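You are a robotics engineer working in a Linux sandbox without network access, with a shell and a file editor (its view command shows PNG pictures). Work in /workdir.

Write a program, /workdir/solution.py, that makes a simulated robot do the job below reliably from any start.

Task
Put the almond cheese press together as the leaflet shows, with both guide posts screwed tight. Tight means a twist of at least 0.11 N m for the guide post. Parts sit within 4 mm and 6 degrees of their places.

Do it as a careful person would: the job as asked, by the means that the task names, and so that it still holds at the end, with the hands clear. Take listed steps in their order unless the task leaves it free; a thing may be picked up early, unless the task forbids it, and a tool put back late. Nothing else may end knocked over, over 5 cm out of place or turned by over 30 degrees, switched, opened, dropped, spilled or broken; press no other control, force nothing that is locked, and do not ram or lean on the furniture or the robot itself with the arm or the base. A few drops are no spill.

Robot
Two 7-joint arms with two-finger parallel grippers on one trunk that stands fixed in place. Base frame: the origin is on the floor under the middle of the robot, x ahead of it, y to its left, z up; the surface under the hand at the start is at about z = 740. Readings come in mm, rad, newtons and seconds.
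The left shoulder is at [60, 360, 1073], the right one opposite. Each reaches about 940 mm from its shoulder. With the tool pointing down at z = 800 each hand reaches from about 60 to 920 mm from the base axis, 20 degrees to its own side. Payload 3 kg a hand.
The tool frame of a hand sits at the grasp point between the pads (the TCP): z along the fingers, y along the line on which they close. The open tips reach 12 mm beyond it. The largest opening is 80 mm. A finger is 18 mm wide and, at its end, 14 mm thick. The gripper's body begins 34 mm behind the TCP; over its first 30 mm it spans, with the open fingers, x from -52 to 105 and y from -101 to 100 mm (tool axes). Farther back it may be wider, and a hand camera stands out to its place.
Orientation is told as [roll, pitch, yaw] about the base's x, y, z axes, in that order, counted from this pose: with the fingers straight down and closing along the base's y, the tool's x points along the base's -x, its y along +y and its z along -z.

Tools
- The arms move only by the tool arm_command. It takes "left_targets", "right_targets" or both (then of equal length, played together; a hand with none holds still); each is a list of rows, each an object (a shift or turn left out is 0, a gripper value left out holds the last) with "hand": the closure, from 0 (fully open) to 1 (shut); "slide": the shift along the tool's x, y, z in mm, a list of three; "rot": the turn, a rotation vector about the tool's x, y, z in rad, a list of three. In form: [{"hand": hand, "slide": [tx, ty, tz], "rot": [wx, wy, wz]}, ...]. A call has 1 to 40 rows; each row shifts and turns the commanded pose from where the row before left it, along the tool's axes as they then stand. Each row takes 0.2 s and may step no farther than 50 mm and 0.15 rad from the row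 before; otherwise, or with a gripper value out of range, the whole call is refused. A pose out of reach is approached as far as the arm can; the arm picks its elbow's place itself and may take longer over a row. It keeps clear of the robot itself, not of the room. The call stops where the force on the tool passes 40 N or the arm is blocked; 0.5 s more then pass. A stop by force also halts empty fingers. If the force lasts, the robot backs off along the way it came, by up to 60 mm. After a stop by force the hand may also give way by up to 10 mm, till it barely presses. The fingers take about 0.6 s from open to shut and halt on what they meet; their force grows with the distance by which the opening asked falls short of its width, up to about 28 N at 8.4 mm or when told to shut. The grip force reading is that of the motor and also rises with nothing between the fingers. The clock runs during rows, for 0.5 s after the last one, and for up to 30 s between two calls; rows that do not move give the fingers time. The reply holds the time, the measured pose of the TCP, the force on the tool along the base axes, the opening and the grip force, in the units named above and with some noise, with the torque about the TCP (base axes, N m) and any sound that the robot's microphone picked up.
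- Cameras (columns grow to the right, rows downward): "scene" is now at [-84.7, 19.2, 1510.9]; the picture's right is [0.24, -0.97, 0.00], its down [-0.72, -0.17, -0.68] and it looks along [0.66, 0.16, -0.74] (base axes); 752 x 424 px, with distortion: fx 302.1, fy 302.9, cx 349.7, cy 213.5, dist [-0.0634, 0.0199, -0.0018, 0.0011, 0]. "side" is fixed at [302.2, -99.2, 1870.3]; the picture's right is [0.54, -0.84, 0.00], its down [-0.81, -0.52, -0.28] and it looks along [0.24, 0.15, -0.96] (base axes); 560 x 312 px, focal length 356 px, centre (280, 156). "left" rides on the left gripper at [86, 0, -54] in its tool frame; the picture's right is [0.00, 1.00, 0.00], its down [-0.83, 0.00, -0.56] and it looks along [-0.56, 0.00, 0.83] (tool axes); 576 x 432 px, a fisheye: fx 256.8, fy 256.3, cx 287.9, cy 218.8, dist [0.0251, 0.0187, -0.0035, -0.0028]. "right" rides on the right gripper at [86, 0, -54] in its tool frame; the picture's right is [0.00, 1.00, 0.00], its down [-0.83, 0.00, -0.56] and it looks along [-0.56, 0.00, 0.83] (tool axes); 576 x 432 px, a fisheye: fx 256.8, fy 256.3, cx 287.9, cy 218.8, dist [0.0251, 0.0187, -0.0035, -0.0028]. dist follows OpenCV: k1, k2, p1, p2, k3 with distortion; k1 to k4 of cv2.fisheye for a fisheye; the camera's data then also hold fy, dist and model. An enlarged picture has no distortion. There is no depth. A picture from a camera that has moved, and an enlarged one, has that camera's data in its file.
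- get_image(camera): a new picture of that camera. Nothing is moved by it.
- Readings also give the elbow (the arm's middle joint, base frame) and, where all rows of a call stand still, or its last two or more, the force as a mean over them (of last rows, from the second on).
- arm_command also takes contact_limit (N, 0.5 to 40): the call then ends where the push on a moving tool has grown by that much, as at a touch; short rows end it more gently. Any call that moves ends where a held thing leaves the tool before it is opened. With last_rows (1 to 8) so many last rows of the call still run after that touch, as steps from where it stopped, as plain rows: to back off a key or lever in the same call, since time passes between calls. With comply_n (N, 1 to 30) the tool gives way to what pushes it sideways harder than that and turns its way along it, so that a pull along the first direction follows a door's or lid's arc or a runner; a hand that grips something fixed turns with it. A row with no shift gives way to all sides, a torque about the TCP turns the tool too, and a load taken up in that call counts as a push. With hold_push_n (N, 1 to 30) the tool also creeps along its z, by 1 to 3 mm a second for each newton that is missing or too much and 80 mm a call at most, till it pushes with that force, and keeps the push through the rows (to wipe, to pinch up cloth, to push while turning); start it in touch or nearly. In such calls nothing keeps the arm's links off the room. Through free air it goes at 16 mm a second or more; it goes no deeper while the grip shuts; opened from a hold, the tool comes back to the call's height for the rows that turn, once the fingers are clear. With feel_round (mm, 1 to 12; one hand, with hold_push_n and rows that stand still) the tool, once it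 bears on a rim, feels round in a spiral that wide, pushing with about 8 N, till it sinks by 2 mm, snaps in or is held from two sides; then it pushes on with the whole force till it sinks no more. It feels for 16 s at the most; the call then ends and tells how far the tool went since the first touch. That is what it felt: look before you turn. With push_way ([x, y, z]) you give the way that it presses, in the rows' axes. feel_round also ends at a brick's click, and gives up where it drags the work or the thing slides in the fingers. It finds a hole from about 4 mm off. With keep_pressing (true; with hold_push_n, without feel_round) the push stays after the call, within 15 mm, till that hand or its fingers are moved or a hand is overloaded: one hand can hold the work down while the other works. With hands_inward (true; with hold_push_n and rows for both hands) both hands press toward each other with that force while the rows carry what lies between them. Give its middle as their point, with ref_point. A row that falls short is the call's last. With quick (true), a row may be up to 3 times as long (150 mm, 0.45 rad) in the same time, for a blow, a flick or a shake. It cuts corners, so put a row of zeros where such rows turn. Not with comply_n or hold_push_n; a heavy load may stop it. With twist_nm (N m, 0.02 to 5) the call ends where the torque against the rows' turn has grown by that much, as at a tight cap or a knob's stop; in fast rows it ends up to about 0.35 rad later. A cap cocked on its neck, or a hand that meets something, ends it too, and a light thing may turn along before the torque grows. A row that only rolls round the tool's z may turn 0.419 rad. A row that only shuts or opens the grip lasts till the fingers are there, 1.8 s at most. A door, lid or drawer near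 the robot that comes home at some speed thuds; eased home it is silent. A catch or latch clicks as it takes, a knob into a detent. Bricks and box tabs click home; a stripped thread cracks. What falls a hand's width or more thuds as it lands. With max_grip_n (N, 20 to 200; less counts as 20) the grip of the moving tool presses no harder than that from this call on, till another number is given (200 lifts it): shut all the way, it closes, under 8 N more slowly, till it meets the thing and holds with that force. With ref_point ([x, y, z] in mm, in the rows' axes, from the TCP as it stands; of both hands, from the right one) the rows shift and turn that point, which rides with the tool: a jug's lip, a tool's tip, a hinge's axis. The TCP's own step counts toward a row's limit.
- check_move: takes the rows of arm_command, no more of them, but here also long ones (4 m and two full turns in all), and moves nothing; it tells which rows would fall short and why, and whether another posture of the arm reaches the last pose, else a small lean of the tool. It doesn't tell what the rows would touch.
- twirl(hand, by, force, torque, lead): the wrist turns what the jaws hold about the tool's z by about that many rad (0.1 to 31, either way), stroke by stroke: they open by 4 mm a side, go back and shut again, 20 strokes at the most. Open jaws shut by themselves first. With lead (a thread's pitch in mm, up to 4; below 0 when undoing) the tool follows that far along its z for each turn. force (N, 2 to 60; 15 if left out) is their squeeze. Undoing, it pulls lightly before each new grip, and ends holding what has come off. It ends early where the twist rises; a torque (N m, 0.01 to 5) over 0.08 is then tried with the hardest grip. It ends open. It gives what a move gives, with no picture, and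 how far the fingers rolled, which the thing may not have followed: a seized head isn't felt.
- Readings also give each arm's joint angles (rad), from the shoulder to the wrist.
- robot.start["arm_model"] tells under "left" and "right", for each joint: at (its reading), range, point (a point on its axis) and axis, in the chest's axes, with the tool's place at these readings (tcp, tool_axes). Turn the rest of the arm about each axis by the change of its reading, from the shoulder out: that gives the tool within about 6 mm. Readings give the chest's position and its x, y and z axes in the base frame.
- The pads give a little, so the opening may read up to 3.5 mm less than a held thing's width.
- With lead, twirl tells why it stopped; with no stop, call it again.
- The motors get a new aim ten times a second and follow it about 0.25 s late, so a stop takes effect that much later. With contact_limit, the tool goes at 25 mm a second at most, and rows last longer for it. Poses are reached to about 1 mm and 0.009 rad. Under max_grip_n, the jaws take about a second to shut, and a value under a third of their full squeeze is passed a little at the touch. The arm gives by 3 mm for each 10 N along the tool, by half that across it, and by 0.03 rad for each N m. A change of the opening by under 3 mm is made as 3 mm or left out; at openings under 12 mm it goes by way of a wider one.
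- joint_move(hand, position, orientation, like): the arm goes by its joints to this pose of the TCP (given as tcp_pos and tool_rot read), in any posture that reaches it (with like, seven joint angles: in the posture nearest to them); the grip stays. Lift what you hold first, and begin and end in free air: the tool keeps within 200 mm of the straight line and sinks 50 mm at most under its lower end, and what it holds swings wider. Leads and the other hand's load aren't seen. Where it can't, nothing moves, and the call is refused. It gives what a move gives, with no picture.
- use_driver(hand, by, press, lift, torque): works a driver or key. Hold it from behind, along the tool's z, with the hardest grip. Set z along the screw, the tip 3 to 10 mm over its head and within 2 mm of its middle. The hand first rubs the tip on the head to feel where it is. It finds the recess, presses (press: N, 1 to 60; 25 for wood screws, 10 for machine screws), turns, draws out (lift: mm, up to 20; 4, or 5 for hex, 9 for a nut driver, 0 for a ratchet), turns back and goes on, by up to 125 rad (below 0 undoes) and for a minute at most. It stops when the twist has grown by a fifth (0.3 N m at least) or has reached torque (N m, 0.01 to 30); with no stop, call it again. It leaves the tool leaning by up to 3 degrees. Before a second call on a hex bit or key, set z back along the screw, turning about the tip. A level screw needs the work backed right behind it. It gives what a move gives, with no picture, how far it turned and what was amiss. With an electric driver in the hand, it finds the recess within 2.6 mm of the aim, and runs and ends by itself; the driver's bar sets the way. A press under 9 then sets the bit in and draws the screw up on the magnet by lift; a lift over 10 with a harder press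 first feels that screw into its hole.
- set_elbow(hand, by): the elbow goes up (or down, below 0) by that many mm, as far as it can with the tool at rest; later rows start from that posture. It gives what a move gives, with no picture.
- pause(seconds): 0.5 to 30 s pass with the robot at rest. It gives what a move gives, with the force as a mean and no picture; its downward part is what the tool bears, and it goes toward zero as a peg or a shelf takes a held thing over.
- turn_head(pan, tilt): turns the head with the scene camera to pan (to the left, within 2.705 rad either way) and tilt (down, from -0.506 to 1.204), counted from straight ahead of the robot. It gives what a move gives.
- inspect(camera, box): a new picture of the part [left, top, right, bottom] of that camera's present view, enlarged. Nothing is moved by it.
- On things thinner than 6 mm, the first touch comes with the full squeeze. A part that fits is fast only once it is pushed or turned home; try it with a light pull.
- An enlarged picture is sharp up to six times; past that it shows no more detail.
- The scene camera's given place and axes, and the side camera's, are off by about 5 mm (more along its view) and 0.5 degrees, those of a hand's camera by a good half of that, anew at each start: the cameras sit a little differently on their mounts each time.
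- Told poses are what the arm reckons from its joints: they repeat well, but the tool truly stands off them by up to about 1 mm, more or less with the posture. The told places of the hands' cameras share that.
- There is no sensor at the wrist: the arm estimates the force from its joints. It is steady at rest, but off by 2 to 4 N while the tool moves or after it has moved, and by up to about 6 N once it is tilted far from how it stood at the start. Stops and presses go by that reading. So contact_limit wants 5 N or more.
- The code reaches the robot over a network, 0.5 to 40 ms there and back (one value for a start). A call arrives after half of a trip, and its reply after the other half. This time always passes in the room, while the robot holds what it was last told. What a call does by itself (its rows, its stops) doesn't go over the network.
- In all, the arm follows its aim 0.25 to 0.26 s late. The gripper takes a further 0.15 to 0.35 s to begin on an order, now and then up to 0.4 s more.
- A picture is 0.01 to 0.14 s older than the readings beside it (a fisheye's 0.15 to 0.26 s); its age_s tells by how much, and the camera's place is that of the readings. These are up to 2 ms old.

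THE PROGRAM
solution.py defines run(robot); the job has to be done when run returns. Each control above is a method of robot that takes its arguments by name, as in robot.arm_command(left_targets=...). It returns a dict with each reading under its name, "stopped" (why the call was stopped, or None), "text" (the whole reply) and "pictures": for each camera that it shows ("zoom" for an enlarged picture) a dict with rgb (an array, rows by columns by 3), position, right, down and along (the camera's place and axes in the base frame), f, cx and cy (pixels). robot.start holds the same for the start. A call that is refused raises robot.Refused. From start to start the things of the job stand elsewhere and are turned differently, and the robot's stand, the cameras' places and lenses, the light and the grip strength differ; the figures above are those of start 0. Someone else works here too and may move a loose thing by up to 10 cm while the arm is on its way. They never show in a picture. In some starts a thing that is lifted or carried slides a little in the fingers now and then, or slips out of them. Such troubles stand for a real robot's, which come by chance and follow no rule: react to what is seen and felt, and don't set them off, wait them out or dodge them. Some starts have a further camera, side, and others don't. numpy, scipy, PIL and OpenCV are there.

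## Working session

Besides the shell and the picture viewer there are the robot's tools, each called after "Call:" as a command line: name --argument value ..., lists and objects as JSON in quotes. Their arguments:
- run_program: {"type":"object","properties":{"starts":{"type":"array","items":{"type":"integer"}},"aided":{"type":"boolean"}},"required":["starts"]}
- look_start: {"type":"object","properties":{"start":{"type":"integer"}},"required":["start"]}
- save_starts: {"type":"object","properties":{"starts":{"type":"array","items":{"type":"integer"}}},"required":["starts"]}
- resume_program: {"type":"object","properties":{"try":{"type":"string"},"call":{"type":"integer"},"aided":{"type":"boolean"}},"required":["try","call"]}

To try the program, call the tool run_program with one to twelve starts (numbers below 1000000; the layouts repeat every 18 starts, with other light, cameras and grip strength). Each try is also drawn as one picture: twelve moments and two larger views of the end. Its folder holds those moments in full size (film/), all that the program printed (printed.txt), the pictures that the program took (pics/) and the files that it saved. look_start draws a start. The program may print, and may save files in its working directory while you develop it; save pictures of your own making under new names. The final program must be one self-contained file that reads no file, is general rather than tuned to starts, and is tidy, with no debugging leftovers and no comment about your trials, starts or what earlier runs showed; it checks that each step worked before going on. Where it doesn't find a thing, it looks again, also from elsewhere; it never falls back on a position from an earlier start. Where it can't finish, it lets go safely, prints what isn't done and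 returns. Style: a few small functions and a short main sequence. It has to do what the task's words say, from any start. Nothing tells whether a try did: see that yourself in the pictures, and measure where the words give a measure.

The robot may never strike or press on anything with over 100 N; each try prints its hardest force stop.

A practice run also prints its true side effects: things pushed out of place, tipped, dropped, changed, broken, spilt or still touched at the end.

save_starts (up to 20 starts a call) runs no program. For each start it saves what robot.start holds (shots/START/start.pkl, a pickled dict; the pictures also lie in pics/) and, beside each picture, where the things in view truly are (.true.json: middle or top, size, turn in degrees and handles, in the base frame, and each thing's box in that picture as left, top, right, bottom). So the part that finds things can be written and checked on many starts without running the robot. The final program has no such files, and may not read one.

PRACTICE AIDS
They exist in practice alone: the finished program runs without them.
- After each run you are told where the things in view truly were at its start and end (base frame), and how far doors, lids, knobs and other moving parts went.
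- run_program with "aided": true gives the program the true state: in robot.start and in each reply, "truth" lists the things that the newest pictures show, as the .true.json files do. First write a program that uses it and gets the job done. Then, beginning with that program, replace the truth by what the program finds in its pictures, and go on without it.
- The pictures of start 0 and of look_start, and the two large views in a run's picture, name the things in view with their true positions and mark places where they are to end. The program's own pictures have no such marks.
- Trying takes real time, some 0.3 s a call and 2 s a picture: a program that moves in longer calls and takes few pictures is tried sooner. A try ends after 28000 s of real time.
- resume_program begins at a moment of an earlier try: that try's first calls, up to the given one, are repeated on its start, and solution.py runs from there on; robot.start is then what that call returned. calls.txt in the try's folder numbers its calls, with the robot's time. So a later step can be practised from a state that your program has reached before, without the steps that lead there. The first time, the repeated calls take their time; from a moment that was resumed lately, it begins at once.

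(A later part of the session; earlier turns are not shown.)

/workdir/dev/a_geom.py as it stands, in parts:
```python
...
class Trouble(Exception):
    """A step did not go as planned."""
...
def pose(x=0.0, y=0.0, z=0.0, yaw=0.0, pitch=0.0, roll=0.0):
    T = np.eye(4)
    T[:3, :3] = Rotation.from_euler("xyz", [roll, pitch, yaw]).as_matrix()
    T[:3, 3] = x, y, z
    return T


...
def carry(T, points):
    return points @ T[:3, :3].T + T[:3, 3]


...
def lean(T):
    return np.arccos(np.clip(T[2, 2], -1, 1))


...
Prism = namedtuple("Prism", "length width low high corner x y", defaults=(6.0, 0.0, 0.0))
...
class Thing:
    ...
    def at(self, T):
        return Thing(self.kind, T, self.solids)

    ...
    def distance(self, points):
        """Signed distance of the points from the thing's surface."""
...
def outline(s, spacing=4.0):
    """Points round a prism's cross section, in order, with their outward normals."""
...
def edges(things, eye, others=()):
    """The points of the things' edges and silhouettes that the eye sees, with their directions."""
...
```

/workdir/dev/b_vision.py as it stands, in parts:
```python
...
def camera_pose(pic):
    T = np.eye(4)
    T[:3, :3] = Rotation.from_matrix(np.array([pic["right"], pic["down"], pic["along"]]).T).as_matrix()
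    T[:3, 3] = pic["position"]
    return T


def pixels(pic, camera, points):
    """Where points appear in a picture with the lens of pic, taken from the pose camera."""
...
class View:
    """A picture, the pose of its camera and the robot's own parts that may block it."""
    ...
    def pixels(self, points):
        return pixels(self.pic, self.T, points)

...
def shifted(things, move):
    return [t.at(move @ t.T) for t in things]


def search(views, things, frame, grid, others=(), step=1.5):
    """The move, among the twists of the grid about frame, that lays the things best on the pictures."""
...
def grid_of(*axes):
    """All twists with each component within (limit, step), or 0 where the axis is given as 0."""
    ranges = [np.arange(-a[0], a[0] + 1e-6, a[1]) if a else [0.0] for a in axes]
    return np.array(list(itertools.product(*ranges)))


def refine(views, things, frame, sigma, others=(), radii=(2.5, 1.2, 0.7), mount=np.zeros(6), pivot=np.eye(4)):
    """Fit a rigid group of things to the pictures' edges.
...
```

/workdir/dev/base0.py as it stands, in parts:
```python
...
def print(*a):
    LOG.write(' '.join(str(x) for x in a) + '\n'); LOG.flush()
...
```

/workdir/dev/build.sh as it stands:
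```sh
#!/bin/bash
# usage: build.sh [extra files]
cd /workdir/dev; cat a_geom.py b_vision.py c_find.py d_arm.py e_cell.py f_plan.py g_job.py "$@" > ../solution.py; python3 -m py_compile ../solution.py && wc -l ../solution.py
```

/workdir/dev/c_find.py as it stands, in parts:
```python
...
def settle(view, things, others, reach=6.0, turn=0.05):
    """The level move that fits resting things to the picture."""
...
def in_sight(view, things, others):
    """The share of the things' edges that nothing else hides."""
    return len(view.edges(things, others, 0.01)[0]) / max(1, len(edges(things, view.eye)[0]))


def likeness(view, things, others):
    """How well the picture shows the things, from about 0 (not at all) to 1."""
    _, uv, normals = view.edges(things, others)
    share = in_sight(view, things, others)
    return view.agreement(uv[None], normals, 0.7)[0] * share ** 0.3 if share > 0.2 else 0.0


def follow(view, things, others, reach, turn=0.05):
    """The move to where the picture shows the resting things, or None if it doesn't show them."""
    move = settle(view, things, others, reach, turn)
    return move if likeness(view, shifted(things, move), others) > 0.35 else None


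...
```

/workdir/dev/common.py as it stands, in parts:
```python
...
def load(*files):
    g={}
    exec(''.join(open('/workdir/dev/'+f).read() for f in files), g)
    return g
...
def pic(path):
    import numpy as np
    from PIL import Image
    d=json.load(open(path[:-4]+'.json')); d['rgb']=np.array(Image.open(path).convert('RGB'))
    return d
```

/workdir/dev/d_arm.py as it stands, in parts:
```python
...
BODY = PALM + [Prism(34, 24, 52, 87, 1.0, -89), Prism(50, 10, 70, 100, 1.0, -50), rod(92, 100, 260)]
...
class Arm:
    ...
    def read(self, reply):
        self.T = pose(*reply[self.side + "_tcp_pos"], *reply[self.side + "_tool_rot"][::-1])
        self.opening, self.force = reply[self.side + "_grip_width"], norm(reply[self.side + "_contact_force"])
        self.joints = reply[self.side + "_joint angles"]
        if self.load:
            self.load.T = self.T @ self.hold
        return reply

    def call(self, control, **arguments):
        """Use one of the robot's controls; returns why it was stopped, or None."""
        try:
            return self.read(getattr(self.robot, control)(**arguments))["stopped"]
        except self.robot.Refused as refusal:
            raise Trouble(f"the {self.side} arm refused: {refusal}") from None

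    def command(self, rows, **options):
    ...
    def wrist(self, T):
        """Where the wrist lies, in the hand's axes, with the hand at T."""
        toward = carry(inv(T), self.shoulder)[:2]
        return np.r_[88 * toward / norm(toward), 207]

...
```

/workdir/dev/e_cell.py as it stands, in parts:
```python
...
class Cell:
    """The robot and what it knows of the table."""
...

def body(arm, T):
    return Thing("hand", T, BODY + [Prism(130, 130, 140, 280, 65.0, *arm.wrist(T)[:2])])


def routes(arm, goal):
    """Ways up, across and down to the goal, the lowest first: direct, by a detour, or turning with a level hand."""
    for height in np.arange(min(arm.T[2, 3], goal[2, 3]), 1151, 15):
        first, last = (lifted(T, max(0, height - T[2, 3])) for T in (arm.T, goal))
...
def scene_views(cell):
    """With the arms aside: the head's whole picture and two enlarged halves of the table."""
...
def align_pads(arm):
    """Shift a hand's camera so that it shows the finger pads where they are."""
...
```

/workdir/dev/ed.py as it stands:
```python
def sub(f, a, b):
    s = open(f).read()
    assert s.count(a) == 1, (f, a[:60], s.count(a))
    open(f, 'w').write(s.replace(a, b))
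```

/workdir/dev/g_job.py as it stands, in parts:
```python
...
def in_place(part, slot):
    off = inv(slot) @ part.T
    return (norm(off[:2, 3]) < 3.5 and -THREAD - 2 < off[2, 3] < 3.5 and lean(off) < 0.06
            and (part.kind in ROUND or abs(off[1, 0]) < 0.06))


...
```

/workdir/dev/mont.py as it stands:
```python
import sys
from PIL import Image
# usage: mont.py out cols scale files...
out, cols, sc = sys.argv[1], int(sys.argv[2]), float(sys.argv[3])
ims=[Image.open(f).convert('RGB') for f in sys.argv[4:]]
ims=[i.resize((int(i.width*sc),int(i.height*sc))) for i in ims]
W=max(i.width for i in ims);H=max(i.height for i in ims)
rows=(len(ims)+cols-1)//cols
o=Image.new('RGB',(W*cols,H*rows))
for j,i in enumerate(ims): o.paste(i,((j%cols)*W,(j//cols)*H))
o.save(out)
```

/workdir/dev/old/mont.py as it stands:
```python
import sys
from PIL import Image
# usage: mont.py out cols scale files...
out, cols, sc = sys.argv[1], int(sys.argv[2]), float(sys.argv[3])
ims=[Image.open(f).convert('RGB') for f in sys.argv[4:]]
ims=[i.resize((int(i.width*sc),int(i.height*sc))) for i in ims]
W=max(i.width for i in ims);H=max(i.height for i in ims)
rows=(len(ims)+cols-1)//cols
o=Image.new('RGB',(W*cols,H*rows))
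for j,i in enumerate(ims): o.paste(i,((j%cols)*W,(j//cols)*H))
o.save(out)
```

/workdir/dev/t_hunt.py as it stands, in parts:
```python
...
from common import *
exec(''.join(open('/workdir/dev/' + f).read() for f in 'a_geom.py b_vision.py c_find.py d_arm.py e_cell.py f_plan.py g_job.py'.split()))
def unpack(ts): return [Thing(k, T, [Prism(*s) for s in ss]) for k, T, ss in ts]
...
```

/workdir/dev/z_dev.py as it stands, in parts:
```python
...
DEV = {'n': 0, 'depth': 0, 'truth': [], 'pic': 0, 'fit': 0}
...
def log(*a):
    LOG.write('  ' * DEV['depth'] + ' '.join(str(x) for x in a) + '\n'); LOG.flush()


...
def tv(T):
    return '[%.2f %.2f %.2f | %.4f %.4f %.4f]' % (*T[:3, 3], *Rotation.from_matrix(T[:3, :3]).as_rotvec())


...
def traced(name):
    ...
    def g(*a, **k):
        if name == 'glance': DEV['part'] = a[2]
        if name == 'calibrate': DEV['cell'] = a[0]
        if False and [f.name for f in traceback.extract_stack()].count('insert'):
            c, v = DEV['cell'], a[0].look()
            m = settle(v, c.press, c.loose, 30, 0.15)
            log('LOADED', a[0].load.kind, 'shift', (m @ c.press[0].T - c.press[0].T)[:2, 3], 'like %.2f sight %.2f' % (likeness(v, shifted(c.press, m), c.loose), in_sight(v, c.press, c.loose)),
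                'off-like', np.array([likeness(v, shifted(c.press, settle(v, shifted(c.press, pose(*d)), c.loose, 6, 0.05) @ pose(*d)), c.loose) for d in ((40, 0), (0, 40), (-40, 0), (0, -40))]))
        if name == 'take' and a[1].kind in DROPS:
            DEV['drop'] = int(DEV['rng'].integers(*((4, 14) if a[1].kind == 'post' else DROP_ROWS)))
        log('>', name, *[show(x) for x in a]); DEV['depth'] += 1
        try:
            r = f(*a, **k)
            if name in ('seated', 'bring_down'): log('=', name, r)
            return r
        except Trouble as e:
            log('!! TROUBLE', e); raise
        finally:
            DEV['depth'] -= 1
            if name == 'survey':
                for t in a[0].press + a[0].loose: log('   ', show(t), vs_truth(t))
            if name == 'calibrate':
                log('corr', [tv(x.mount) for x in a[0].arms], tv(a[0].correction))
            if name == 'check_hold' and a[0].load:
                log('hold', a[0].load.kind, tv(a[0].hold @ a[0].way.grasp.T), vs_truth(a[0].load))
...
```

```bash
cd /workdir/runs; grep -c "leant" */log.txt | grep -v ":0"; grep -h "leant\|hardest press" */log.txt | sed 's/^ *//' | cut -c1-150 | sort | uniq -c | sort -rn | head -20; grep -h "TEXT" 02*/log.txt | sed 's/^ *//; s/[-0-9.]\+/N/g' | cut -c1-160 | sort | uniq -c | sort -rn | head -30; python3 -c "
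import pickle,pprint
s=pickle.load(open('/workdir/shots/0/start.pkl','rb')); pprint.pprint(s['arm_model']['right'],width=200); print(s.keys())"
```

```text
     89 TEXT fingers rolled: N / strokes: N / stopped: the twist at the wrist rose to the torque asked for
     65 TEXT fingers rolled: N / strokes: N
     14 TEXT the left tool went since the first touch: [N, N, N]
     12 TEXT the right tool went since the first touch: [N, N, N]
      5 TEXT right hand out of reach, approached as far as the arm can: row N (row N: the arm would meet the other arm; short by N mm and N rad)
      4 TEXT stopped in row N (left hand): the held thing left the tool; the commanded pose is now the measured one
      2 TEXT the left tool went since the first touch: [N, N, N] / stopped in row N (left hand): it sank and bears again, or is held from two sides; the commanded pose 
      2 TEXT heard: thud / stopped in row N (right hand): the held thing left the tool; the commanded pose is now the measured one
      1 TEXT stopped in row N (right hand): the held thing left the tool; the commanded pose is now the measured one
{'at': [0.28222, -0.18605, 0.09355, 2.39896, 0.02129, 0.92712, 0.36146],
 'axis': [[0.0, 0.0, 1.0], [-0.2785, 0.9604, 0.0], [-0.1776, -0.0515, 0.9827], [-0.3654, 0.9307, -0.0173], [0.7488, 0.2829, -0.5994], [-0.3536, 0.9354, -0.0002], [0.0009, 0.0001, -1.0]],
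 'point': [[60.0, -360.0, 0.0], [60.0, -360.0, 0.0], [3.9, -376.3, 310.5], [79.3, -346.4, 325.7], [412.4, -218.6, 161.6], [412.4, -218.6, 161.6], [494.8, -187.5, 54.6]],
 'range': [[-2.86234, 2.86234], [-1.72788, 1.72788], [-2.86234, 2.86234], [0.10472, 3.03687], [-2.86234, 2.86234], [-0.57596, 3.12414], [-3.64774, 2.07694]],
 'slides': [False, False, False, False, False, False, False],
 'tcp': [494.9, -187.5, -45.4],
 'tool_axes': [[-1.0, 0.0001, -0.0009], [0.0001, 1.0, 0.0001], [0.0009, 0.0001, -1.0]]}
dict_keys(['stopped', 'text', 't', 'left_tcp_pos', 'left_tool_rot', 'left_contact_force', 'left_torque', 'left_grip_width', 'left_finger_force', 'left_joint angles', 'left_elbow', 'right_tcp_pos', 'right_tool_rot', 'right_contact_force', 'right_torque', 'right_grip_width', 'right_finger_force', 'right_joint angles', 'right_elbow', 'chest position', 'chest axes', 'head pan, tilt', 'pictures', 'arm_model'])
```

```bash
cd /workdir/runs/031_start216; ls pics film; python3 /workdir/dev/mont.py /tmp/m.png 2 1.0 $(ls pics/*scene.png | sed -n 2p) pics/*zoom.png
```

```text
film:
00_0s.png
01_40s.png
02_68s.png
03_118s.png
04_149s.png
05_189s.png
06_319s.png
07_469s.png
08_581s.png
09_720s.png
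10_888s.png
11_907s.png

pics:
541_left.json
541_left.png
542_right.json
542_right.png
543_scene.json
543_scene.png
547_scene.json
547_scene.png
548_right.json
548_right.png
549_zoom.json
549_zoom.png
550_scene.json
550_scene.png
```

View /tmp/m.png

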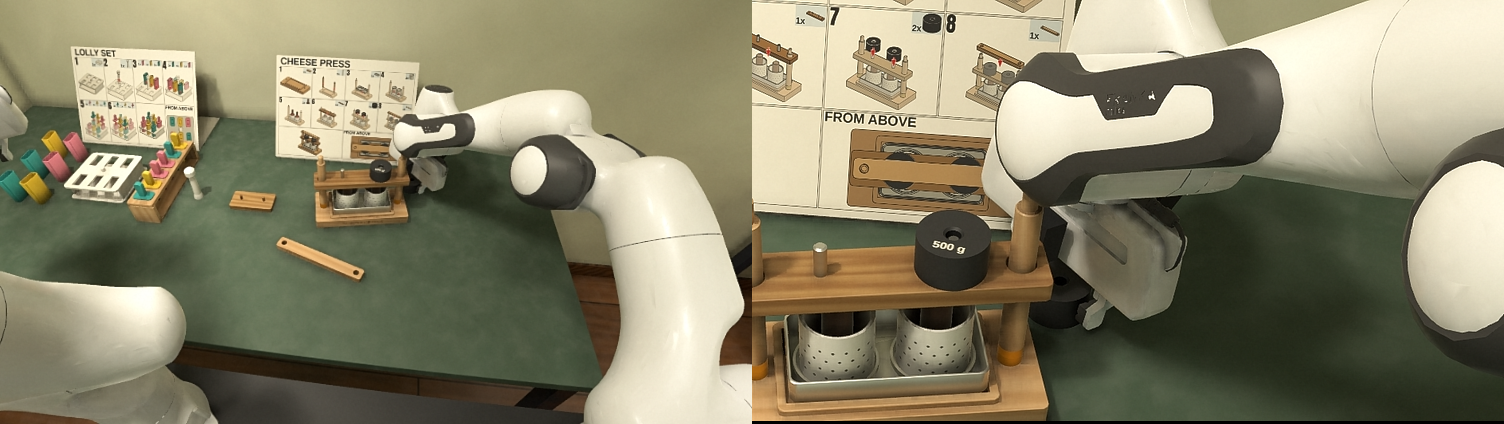

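```bash
cd /workdir/dev; python3 - <<'E'
from ed import sub
sub('e_cell.py','''def body(arm, T):
    return Thing("hand", T, BODY + [Prism(130, 130, 140, 280, 65.0, *arm.wrist(T)[:2])])
''','''def body(arm, T):
    """The hand at T with the wrist and the forearm's housing, which stands out toward the other arm."""
    x, y, _ = arm.wrist(T)
    side = -0.9 * arm.sign
    return Thing("hand", T, BODY + [Prism(130, 130, 140, 280, 65.0, x, y),
                                    Prism(116, 116, 150, 265, 58.0, x + side * y, y - side * x)])
''')
E
cat > t_body.py <<'E'
from common import *
import pickle, json
G=load('a_geom.py','b_vision.py','c_find.py','d_arm.py','e_cell.py','f_plan.py','g_job.py'); globals().update(G)
class Fake:
    def __init__(s,n): s.start=pickle.load(open(f'/workdir/shots/{n}/start.pkl','rb'))
r=Fake(0); cell=Cell(r)
print([r.start['arm_model'][s]['range'][6] for s in ('left','right')])
def draw(pic, items, sc=2):
    im=cv2.resize(np.ascontiguousarray(pic['rgb']),None,fx=sc,fy=sc)
    for arm,T in items:
        b=body(arm,T)
        for k,s in enumerate(b.solids[-2:]):
            for z in (s.low,s.high):
                uv=pixels(pic,camera_pose(pic),carry(T,outline(s)[0]+[0,0,z]))
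                cv2.polylines(im,[np.int32(uv*sc)],True,[(0,0,255),(255,0,0)][k],1)
    return im
a=draw(r.start['pictures']['scene'],[(x,x.T) for x in cell.arms],1.5)
b=draw(r.start['pictures']['side'],[(x,x.T) for x in cell.arms],2.014)
j=json.load(open('/workdir/runs/031_start216/pics/549_zoom.json')); j=j.get('camera',j) if isinstance(j.get('camera'),dict) else j
print(j); j['rgb']=cv2.imread('/workdir/runs/031_start216/pics/549_zoom.png')[...,::-1]
T=pose(750.7,-71.7,764.8,2.274,-0.15,-0.009)
c=draw(j,[(cell.arms[1],T)],1.5)
print('post top', body(cell.arms[1],T).distance(np.array([[655,-34,935.]])))
W=min(x.shape[1] for x in (a,b,c))
cv2.imwrite('/tmp/m.png',np.vstack([x[:500,:W] for x in (a,b,c)])[...,::-1])
E
python3 t_body.py
```

```text
[[-3.64774, 2.07694], [-3.64774, 2.07694]]
{'position': [-83.3, 9.8, 1511.7], 'right': [0.1219, -0.9925, -0.0001], 'down': [-0.7246, -0.0889, -0.6834], 'along': [0.6783, 0.0833, -0.7301], 'f': 1315.5, 'cx': 93.4, 'cy': 397.2, 'age_s': 0.04}
post top [-5.17469703]
```

View /tmp/m.png

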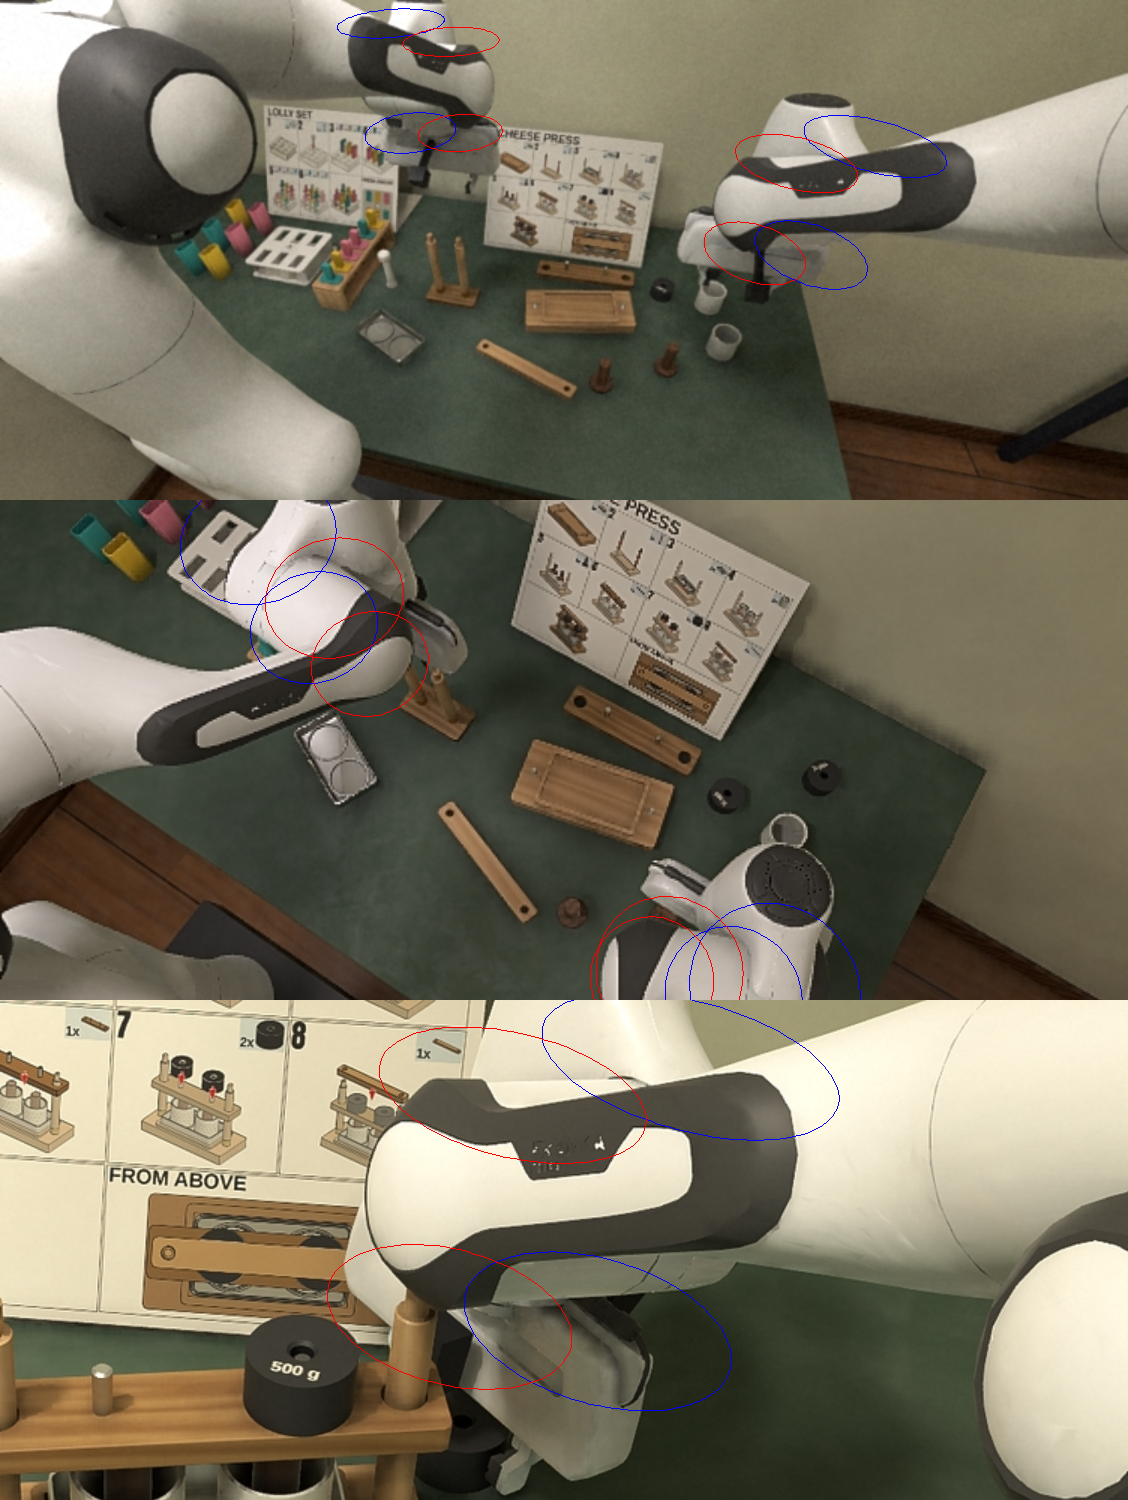

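```bash
cd /workdir/runs/030_start222; ls pics/*.png | sed 's/pics.//; s/.png//' | awk -F_ '$1>=90 && $1<=260' | tr '\n' ' '; grep twirl calls.txt;  cd ../025_start204;  ls pics/*.png | sed 's/pics.//; s/.png//' | awk -F_ '$1>=90 && $1<=300' | tr '\n' ' '; grep twirl calls.txt
```

```text
093_zoom 101_left 103_zoom 108_left 110_zoom 117_zoom 120_zoom 128_left 130_zoom 136_left 138_zoom 143_left 145_zoom 152_zoom 155_zoom 165_zoom 168_left 170_zoom 183_left 185_zoom 190_left 192_zoom 198_left 200_zoom 207_zoom 211_zoom 218_zoom 226_right 228_zoom 239_right 241_zoom 244_scene 245_zoom 246_zoom 249_zoom 252_zoom 255_zoom 258_zoom 150 272.6 s twirl
151 347.6 s twirl
152 363.4 s twirl
153 383.8 s twirl
203 508.2 s twirl
204 552.0 s twirl
205 564.8 s twirl
243 638.9 s twirl
244 651.3 s twirl
093_zoom 102_left 104_zoom 109_left 111_zoom 118_zoom 127_scene 128_zoom 129_zoom 132_zoom 136_zoom 139_zoom 142_zoom 145_zoom 149_zoom 154_left 156_zoom 162_zoom 167_zoom 175_left 177_zoom 181_left 183_zoom 189_left 191_zoom 198_zoom 202_zoom 209_zoom 212_left 214_zoom 225_left 227_zoom 233_left 235_zoom 241_left 243_zoom 248_zoom 253_zoom 260_zoom 265_right 267_zoom 279_right 281_zoom 284_scene 285_zoom 286_zoom 290_zoom 293_zoom 296_zoom 299_zoom 190 341.4 s twirl
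191 390.2 s twirl
192 403.2 s twirl
239 526.0 s twirl
240 594.9 s twirl
241 607.9 s twirl
279 678.1 s twirl
280 690.6 s twirl
```

```bash
cd /workdir/runs/030_start222/pics; B=../../025_start204/pics; python3 /workdir/dev/mont.py /tmp/m.png 4 0.6 218_zoom.png 228_zoom.png 239_right.png 241_zoom.png $B/260_zoom.png $B/267_zoom.png $B/279_right.png $B/281_zoom.png 185_zoom.png $B/227_zoom.png 246_zoom.png; cat 241_zoom.json
```

```text
{"position": [646.0, 5.0, 1022.9], "right": [0.5803, 0.8144, -0.0006], "down": [0.6699, -0.4769, 0.5692], "along": [0.4632, -0.3306, -0.8223], "f": 788.2, "cx": 294.1, "cy": 346.3, "age_s": 0.209}
```

View /tmp/m.png

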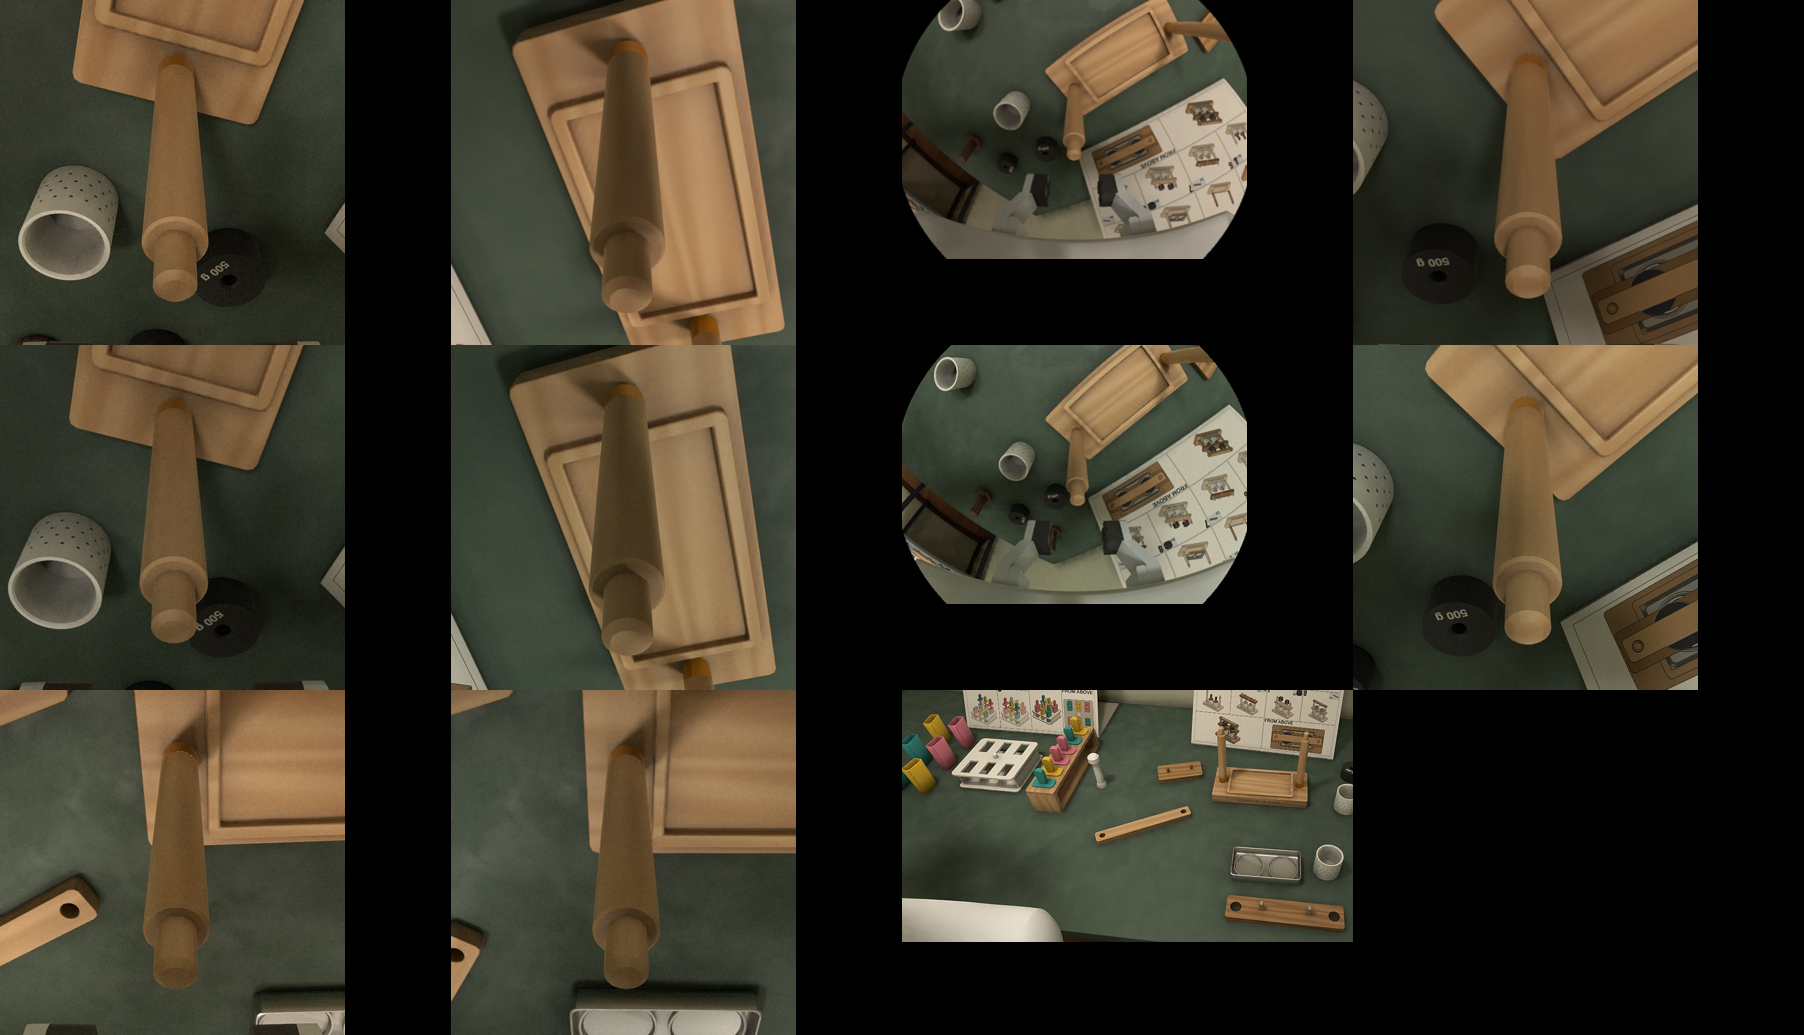

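```bash
cd /workdir/dev; cat > t_seat.py <<'E'
from common import *
import json
G=load('a_geom.py','b_vision.py','c_find.py','d_arm.py','e_cell.py','f_plan.py','g_job.py'); globals().update(G)
def pic(f):
    j=json.load(open(f+'.json')); j['rgb']=np.ascontiguousarray(cv2.imread(f+'.png')[...,::-1]); return j
ims=[]
for d,w,z,b in (('030_start222','239_right','241_zoom',(715,55,-89)),('025_start204','279_right','281_zoom',(716,54,-88))):
    p,q=pic(f'/workdir/runs/{d}/pics/{w}'),pic(f'/workdir/runs/{d}/pics/{z}')
    wide,view=View(p,camera_pose(p)),View(q,camera_pose(q))
    base=Thing('base',pose(b[0],b[1],740,np.radians(b[2])))
    press=[base]+[Thing('post',base.T@pose(x,0,26)) for x in (100,-100)]
    m=follow(wide,press,[],30,0.15); press=shifted(press,m); print('move',(m@base.T-base.T)[:3,3])
    part,others=press[1],[press[0],press[2]]; end=part.T
    for dx,dy in ((0,0),(1.5,0),(-1.5,0),(0,1.5),(0,-1.5)):
        e=pose(dx,dy)@end; pt=part.at(e)
        rough = search([view], [pt], e, grid_of((6, 1.5), (6, 1.5), (6, 1.5), 0, 0, 0), others)
        fine = refine([view], shifted([pt], rough), e, [2, 2, 2, 0.02, 0.02, 0.02], others)[0]
        seen = pt.at(fine @ rough @ e); off=inv(e)@seen.T
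        print(d,dx,dy,'rough',(inv(e)@rough@e)[:3,3].round(1),'off',off[:3,3].round(1),'lean %.3f'%lean(off),'like %.2f'%likeness(view,[seen],others),in_place(seen,e))
        if dx==dy==0:
            im=q['rgb'].copy()
            for u in view.edges([seen],others)[1]: cv2.circle(im,tuple(int(x) for x in u),1,(255,0,255),-1)
            ims.append(im)
cv2.imwrite('/tmp/m.png',np.hstack(ims)[...,::-1])
E
python3 t_seat.py
```

```text
move [-1.63543978e+00 -9.82851856e-01 -1.13686838e-13]
030_start222 0 0 rough [-1.5 -1.5  1.5] off [-0.4  0.4  0. ] lean 0.005 like 0.55 True
030_start222 1.5 0 rough [-1.5 -3.   1.5] off [-0.4 -1.2  0. ] lean 0.005 like 0.55 True
030_start222 -1.5 0 rough [-1.5 -0.   1.5] off [-0.4  1.9 -0. ] lean 0.004 like 0.55 True
030_start222 0 1.5 rough [ 0.  -1.5  1.5] off [1.1 0.3 0. ] lean 0.005 like 0.55 True
030_start222 0 -1.5 rough [-3.  -1.5  1.5] off [-1.9  0.4  0. ] lean 0.005 like 0.55 True
move [0.76637625 1.75077177 0.        ]
025_start204 0 0 rough [-1.5 -1.5  6. ] off [-0.1  0.3  3.9] lean 0.003 like 0.58 False
025_start204 1.5 0 rough [1.5 0.  1.5] off [ 0.1 -1.   3. ] lean 0.001 like 0.58 True
025_start204 -1.5 0 rough [1.5 3.  1.5] off [0.1 2.  3. ] lean 0.001 like 0.58 True
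025_start204 0 1.5 rough [1.5 0.  3. ] off [1.5 0.4 3.3] lean 0.001 like 0.58 True
025_start204 0 -1.5 rough [-3.  -1.5  6. ] off [-1.6  0.3  3.9] lean 0.003 like 0.58 False
```

View /tmp/m.png

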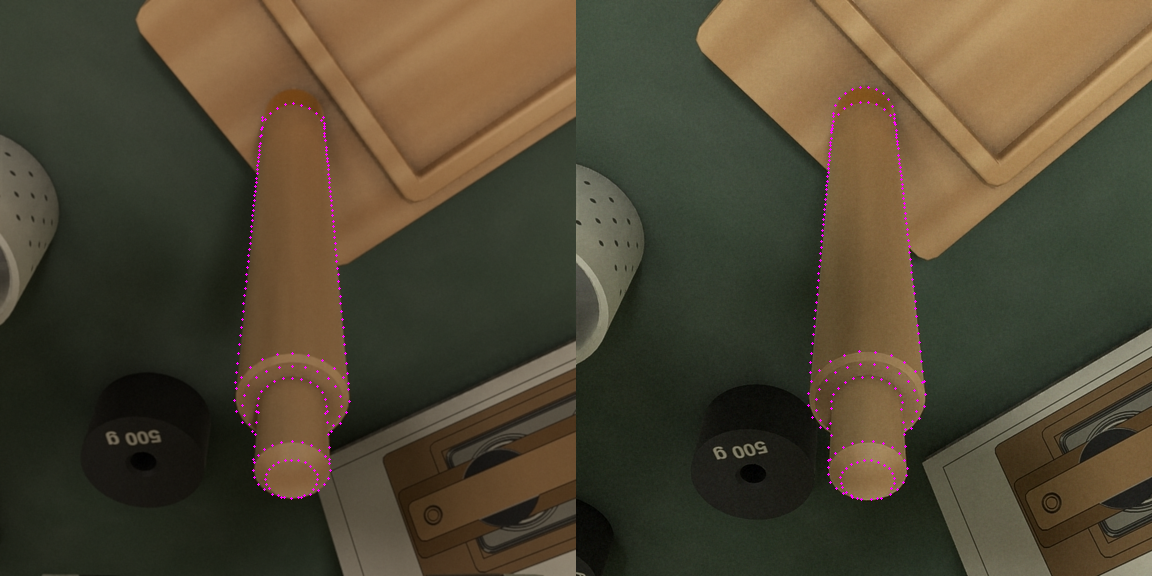

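```bash
cd /workdir/dev; python3 - <<'E'
from ed import sub
sub('d_arm.py','''        """Use one of the robot's controls; returns why it was stopped, or None."""
        try:
            return self.read(getattr(self.robot, control)(**arguments))["stopped"]
        except self.robot.Refused as refusal:
            raise Trouble(f"the {self.side} arm refused: {refusal}") from None
''','''        """Use one of the robot's controls; returns what stopped or hindered it, or None."""
        try:
            reply = self.read(getattr(self.robot, control)(**arguments))
        except self.robot.Refused as refusal:
            raise Trouble(f"the {self.side} arm refused: {refusal}") from None
        return reply["stopped"] or next((line for line in reply["text"].splitlines() if "leant on" in line), None)
''')
E
(python3 t_plan.py 0 > /tmp/q0.txt 2>&1 & python3 t_plan.py 1 > /tmp/q1.txt 2>&1; wait); for k in 0 1; do diff <(sed 's/ [0-9]*s / /; s/ c[0-9.]*\]/]/g' /tmp/p$k.txt) <(sed 's/ [0-9]*s / /; s/ c[0-9.]*\]/]/g' /tmp/q$k.txt) | cut -c1-400; done; cat t_route.py
```

```text
2c2
< 0 boa[l p0.00 x48] @350,-175 pos[l p0.00 x0] pos[l p0.00 x0] tra[l p0.00 x0] mou[r p0.15 x0] mou[r p-0.15 x0] fol[r p0.00 x0] fol[l p0.00 x0] boa[l p0.00 x24] wei[r p0.00 x0] wei[r p-0.30 x0] bar[r p0.00 x0]
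---
> 0 boa[l p0.00 x48] @350,-175 pos[l p0.00 x0] pos[l p0.00 x0] tra[l p0.00 x0] mou[r p0.15 x0] mou[r p-0.15 x0] fol[r p0.00 x0] fol[l p0.00 x0] boa[l p0.00 x24] wei[r p0.30 x0] wei[r p-0.30 x0] bar[r p0.00 x0]
4c4
< 2 boa[l p-0.15 x48] @350,-175 pos[l p0.00 x0] pos[l p0.00 x0] tra[l p0.00 x0] mou[l p-0.15 x0] mou[r p-0.15 x0] fol[r p0.00 x0] fol[r p-0.15 x0] boa[l p0.00 x24] wei[r p0.15 x0] wei[r p-0.15 x0] bar[l p0.00 x0]
---
> 2 boa[l p-0.15 x48] @350,-175 pos[l p0.00 x0] pos[l p0.00 x0] tra[l p0.00 x0] mou[l p-0.15 x0] mou[r p-0.15 x0] fol[r p0.00 x0] fol[r p-0.15 x0] boa[l p0.00 x24] wei[r p-0.30 x0] wei[r p-0.15 x0] bar[l p0.00 x0]
10c10
< 9 boa[l p0.00 x48] @475,-150 bar[l p0.00 x30] @350,-100 pos[l p0.00 x0] pos[l p0.00 x0] tra[l p0.00 x0] mou[r p0.15 x0] mou[r p-0.30 x0] fol[r p0.00 x0] fol[l p0.00 x0] boa[l p0.00 x24] wei[r p0.00 x0] wei[l p0.00 x0] bar[l p0.00 x0]
---
> 9 boa[l p0.00 x48] @475,-150 bar[l p0.00 x30] @350,-100 pos[l p0.00 x0] pos[l p0.00 x0] tra[l p0.00 x0] mou[r p0.00 x0] mou[r p-0.30 x0] fol[r p0.00 x0] fol[l p0.00 x0] boa[l p0.00 x24] wei[r p0.00 x0] wei[l p0.00 x0] bar[l p0.00 x0]
import sys; 
from t_plan import *
# simulate the routes of all plans, with the things at their true places
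def route(cell, arm, goal):
    stops = best_route(arm, goal, cell.obstacles(arm.load))
    poses = [T for a, b in zip(stops, stops[1:]) for T in arm.path(a, b, 25.0, 0.2)]
    s = max(map(arm.strain, poses))
    if s > 0 or len(stops) > 2: out.append('{%s %s n%d z%d s%.0f}' % (arm.side[0], arm.load.kind if arm.load else '-', len(stops), stops[0][2, 3], s))
    arm.T = goal
    if arm.load: arm.load.T = goal @ arm.hold
def take(cell, part, way):
    arm = way.arm; part.T = way.start; arm.opening = way.grasp.width + SPARE
    for o in cell.arms:
        if o is not arm and o.T is not o.home: route(cell, o, o.home)
    route(cell, arm, lifted(part.T @ way.grasp.T, HOVER))
    arm.T = lifted(part.T @ way.grasp.T, 30); arm.load, arm.hold, arm.opening = part, inv(way.grasp.T), way.grasp.width
def put(cell, arm, end, depth):
    route(cell, arm, lifted(end @ inv(arm.hold), depth + 25)); arm.load.T = end; arm.T = lifted(end @ inv(arm.hold), HOVER); arm.load = None
def sight(cell, way, guides, height):
    for o in cell.arms:
        if o is not way.arm and o.T is not o.home: route(cell, o, o.home)
    way.arm.opening = way.grasp.width + SPARE
    route(cell, way.arm, lifted(way.end @ way.grasp.T, height)); return np.eye(4)
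G.update(take=take, set_down=lambda c, a, e: put(c, a, e, 0), insert=lambda c, a, e: put(c, a, e, SEATS[a.load.kind].depth), sight=sight)
G['print'] = lambda *a: out.append(a[0]) if 'together' not in a[0] else 0
for n in range(int(sys.argv[1]), 18, 2):
    out = []; t0 = time.time(); c = world(n); G['Cell'] = lambda r: c
    for a in c.arms: a.T = a.home
    G['run'](None)
    print(n, '%.0fs' % (time.time() - t0), ' '.join(out), flush=True)
```

```bash
cd /workdir/dev; (python3 t_route.py 0 > /tmp/r0.txt 2>&1 & python3 t_route.py 1 > /tmp/r1.txt 2>&1; wait); cat /tmp/r0.txt /tmp/r1.txt | cut -c1-200
cat > z_res2.py <<'E'


def calibrate(cell):
    DEV['cell'] = cell
    for arm in cell.arms:
        align_pads(arm)
    b = pose(*BASE)
    cell.press = [Thing('base', b)] + [Thing(k, b @ pose(x, 0, z)) for k, x, z in PLACED]
    cell.clues = [Thing(k, pose(*p)) for k, p in CLUES]
    _, *halves = scene_views(cell)
    view = max(halves, key=lambda v: in_sight(v, cell.press, []))
    m = settle(view, cell.press, [], 20, 0.06)
    log('head off', tv(m))
    cell.correction = inv(view.T) @ inv(m) @ view.T


_run2 = run
def run(robot):
    robot.start['pictures'] = {s: robot.get_image(camera=s)['pictures'][s] for s in ('left', 'right', 'scene')}
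    _run2(robot)
E
cat > z_cfg.py <<'E'
BASE = (635, 64, 740, np.radians(-78))
PLACED = [('post', 100, 26), ('post', -100, 26), ('tray', 0, 26), ('mould', 38, 30), ('mould', -38, 30), ('follower', 38, 34), ('follower', -38, 34), ('board', 0, 109), ('weight', 48, 125)]
CLUES = [('weight', (747, -73, 740))]
STEPS = STEPS[9:]
E
./build.sh z_dev.py z_res2.py z_cfg.py; awk '$1>=455 && $1<=466' ../runs/030_start216/calls.txt
```

```text
0 13s {l post n3 z927 s0} {r mould n3 z932 s0} {r - n4 z942 s0} {r mould n3 z917 s0} {l follower n3 z885 s0}
2 12s {l - n4 z1100 s0} {l board n3 z858 s0} {l tray n3 z972 s0} {l - n4 z932 s0} {r - n4 z1100 s0} {r - n4 z942 s0} {r mould n3 z932 s0} {r follower n3 z930 s0} {r - n4 z944 s0} {r follower n3 z840 s
4 11s {l post n3 z927 s0} {l mould n3 z932 s0} {l mould n3 z917 s0} {l follower n3 z840 s0} {r follower n3 z840 s0} {r weight n3 z969 s0}
6 14s {l - n4 z1100 s0} {r tray n3 z972 s0} {r - n4 z942 s0} {r mould n3 z917 s0} {r - n4 z932 s0} {l - n4 z1100 s0} {l mould n3 z917 s0} {r follower n3 z930 s0} {r weight n3 z969 s0} {r - n4 z954 s0}
8 15s {l board n3 z843 s0} {l tray n3 z972 s0} {l - n4 z942 s0} {l mould n3 z917 s0} {l - n4 z932 s0} {r - n4 z972 s0} {r mould n3 z917 s0} {r follower n3 z1005 s0} {r weight n3 z969 s0} {r weight n3 
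10 13s {l board n3 z843 s0} {l tray n3 z972 s0} {l - n4 z912 s0} {l mould n3 z917 s0} {l - n4 z942 s0} {l mould n3 z917 s0} {l - n4 z932 s0} {r follower n3 z1020 s0} {r - n4 z974 s0} {r - n4 z974 s0} 
12 14s {l bar n3 z814 s0} {l tray n3 z972 s0} {l - n4 z927 s0} {l mould n3 z917 s0} {l - n4 z927 s0} {l - n4 z912 s0} {l mould n3 z917 s0} {l follower n3 z840 s0} {r - n4 z944 s0} {r follower n3 z945 
14 20s {l tray n3 z972 s0} {l - n4 z912 s0} {l mould n3 z917 s0} {l mould n3 z932 s0} {l follower n3 z840 s0} {l - n4 z929 s0} {l follower n4 z930 s0} {r weight n3 z969 s0} {r - n4 z986 s0} {r weight 
16 22s {l board n3 z843 s0} {l post n3 z927 s0} {l mould n3 z962 s0} {r mould n3 z837 s0} {r - n4 z842 s0} {l - n4 z1100 s0} {l - n4 z927 s0} {l mould n3 z917 s0} {l follower n3 z840 s0} {r - n4 z868 
1 20s {l - n4 z942 s0} {l mould n3 z932 s0} {l - n4 z962 s0} {r follower n3 z930 s0} {r follower n4 z840 s0} {r - n4 z868 s0} {l follower n3 z883 s0} {r weight n3 z969 s0}
3 15s {r bar n3 z814 s0} {l tray n3 z972 s0} {r mould n3 z962 s0} {r weight n3 z969 s0} {r weight n3 z969 s0}
5 13s {l tray n3 z972 s0} {r mould n3 z932 s0} {r follower n3 z870 s0} {r follower n3 z840 s0} {l weight n3 z969 s0} {r weight n3 z969 s0}
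7 27s {l - n4 z1100 s0} {l post n3 z927 s0} {l tray n3 z972 s0} {l - n4 z942 s0} {l mould n4 z932 s0} {l - n4 z912 s0} {l - n4 z912 s0} {l mould n3 z917 s0} {r follower n4 z908 s0} {r - n4 z868 s0} {l
9 12s {l board n3 z843 s0} {l tray n3 z972 s0} {r mould n3 z992 s0} {l follower n3 z930 s0} {r weight n3 z969 s0}
11 14s {l - n4 z1100 s0} {l tray n3 z972 s0} {r - n4 z1100 s0} {r - n4 z912 s0} {r mould n3 z932 s0} {r - n4 z942 s0} {r mould n3 z917 s0} {r follower n3 z930 s0} {r weight n3 z969 s0} {r - n4 z954 s0
13 20s {l board n3 z858 s0} {l tray n3 z972 s0} {l - n4 z942 s0} {l mould n3 z932 s0} {l - n4 z957 s0} {l mould n3 z917 s0} {l follower n3 z840 s0} {r - n4 z944 s0} {r follower n3 z945 s0} {r weight n
15 22s {l board n3 z858 s0} {l - n4 z912 s0} {l mould n3 z917 s0} {l - n4 z942 s0} {l mould n3 z932 s0} {l follower n3 z840 s0} {l follower n3 z868 s0}
17 14s {l board n3 z858 s0} {l post n3 z927 s0} {l tray n3 z972 s0} {l - n4 z912 s0} {l mould n3 z917 s0} {l - n4 z912 s0} {l mould n3 z932 s0} {l - n4 z917 s0} {r follower n3 z930 s0} {l follower n3 
1663 ../solution.py
455 835.5 s arm_command
456 836.9 s arm_command
457 837.8 s arm_command
458 842.9 s arm_command
459 842.9 s get_image
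460 842.9 s inspect
461 842.9 s inspect
462 849.0 s arm_command
463 849.7 s arm_command
464 850.4 s arm_command
465 850.4 s inspect
466 853.4 s arm_command
```

Call:
resume_program --try "030_start216" --call 458 --aided true

```text
start 216: the program ran to its end; ended at 892 s after 34 calls; force stops 0; side effects: none; picture: runs/033_start216/film.png
truly, at the start (base frame, mm): press base middle [638.0, 63.0, 759.0], turned -77.0 degrees; drip tray middle [464.0, 455.0, 752.0], turned -114.0 degrees; cheese mould middle [604.0, -254.0, 767.0], turned -11.0 degrees; follower middle [527.0, -139.0, 777.0], turned 106.0 degrees; iron weight middle [752.0, -122.0, 755.0], turned -111.0 degrees; cheese mould middle [738.0, -231.0, 767.0], turned 41.0 degrees; follower middle [457.0, -13.0, 777.0], turned -167.0 degrees; iron weight middle [863.0, -240.0, 755.0], turned 145.0 degrees; pressing board middle [771.0, 67.0, 761.0], turned -88.0 degrees; tie bar middle [454.0, 147.0, 748.0], turned -109.0 degrees; guide post middle [626.0, 397.0, 838.0], turned -89.0 degrees; guide post middle [626.0, 333.0, 838.0], turned -89.0 degrees; peg block middle [626.0, 365.0, 754.0], turned -89.0 degrees
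truly, at the end (base frame, mm): press base middle [635.0, 64.0, 759.0], turned -78.0 degrees; drip tray middle [636.0, 63.0, 778.0], turned -78.0 degrees; cheese mould middle [628.0, 99.0, 797.0], turned -14.0 degrees; follower middle [645.0, 25.0, 811.0], turned 103.0 degrees; iron weight middle [644.0, 17.0, 880.0], turned -99.0 degrees; cheese mould middle [645.0, 26.0, 797.0], turned 38.0 degrees; follower middle [629.0, 99.0, 811.0], turned -126.0 degrees; iron weight middle [747.0, -73.0, 755.0], turned 169.0 degrees; pressing board middle [635.0, 64.0, 870.0], turned -78.0 degrees; tie bar middle [454.0, 147.0, 748.0], turned -109.0 degrees; guide post middle [655.0, -34.0, 851.0], turned -120.0 degrees; guide post middle [615.0, 162.0, 851.0], turned -90.0 degrees; teal stick lid middle [550.0, 630.0, 804.0], turned 0.0 degrees; yellow stick lid middle [593.0, 630.0, 804.0], turned 0.0 degrees; pink stick lid middle [636.0, 630.0, 804.0], turned 0.0 degrees
Stopped: min() iterable argument is empty. Not done: weight, bar.
real 56 s cpu 23 s
```

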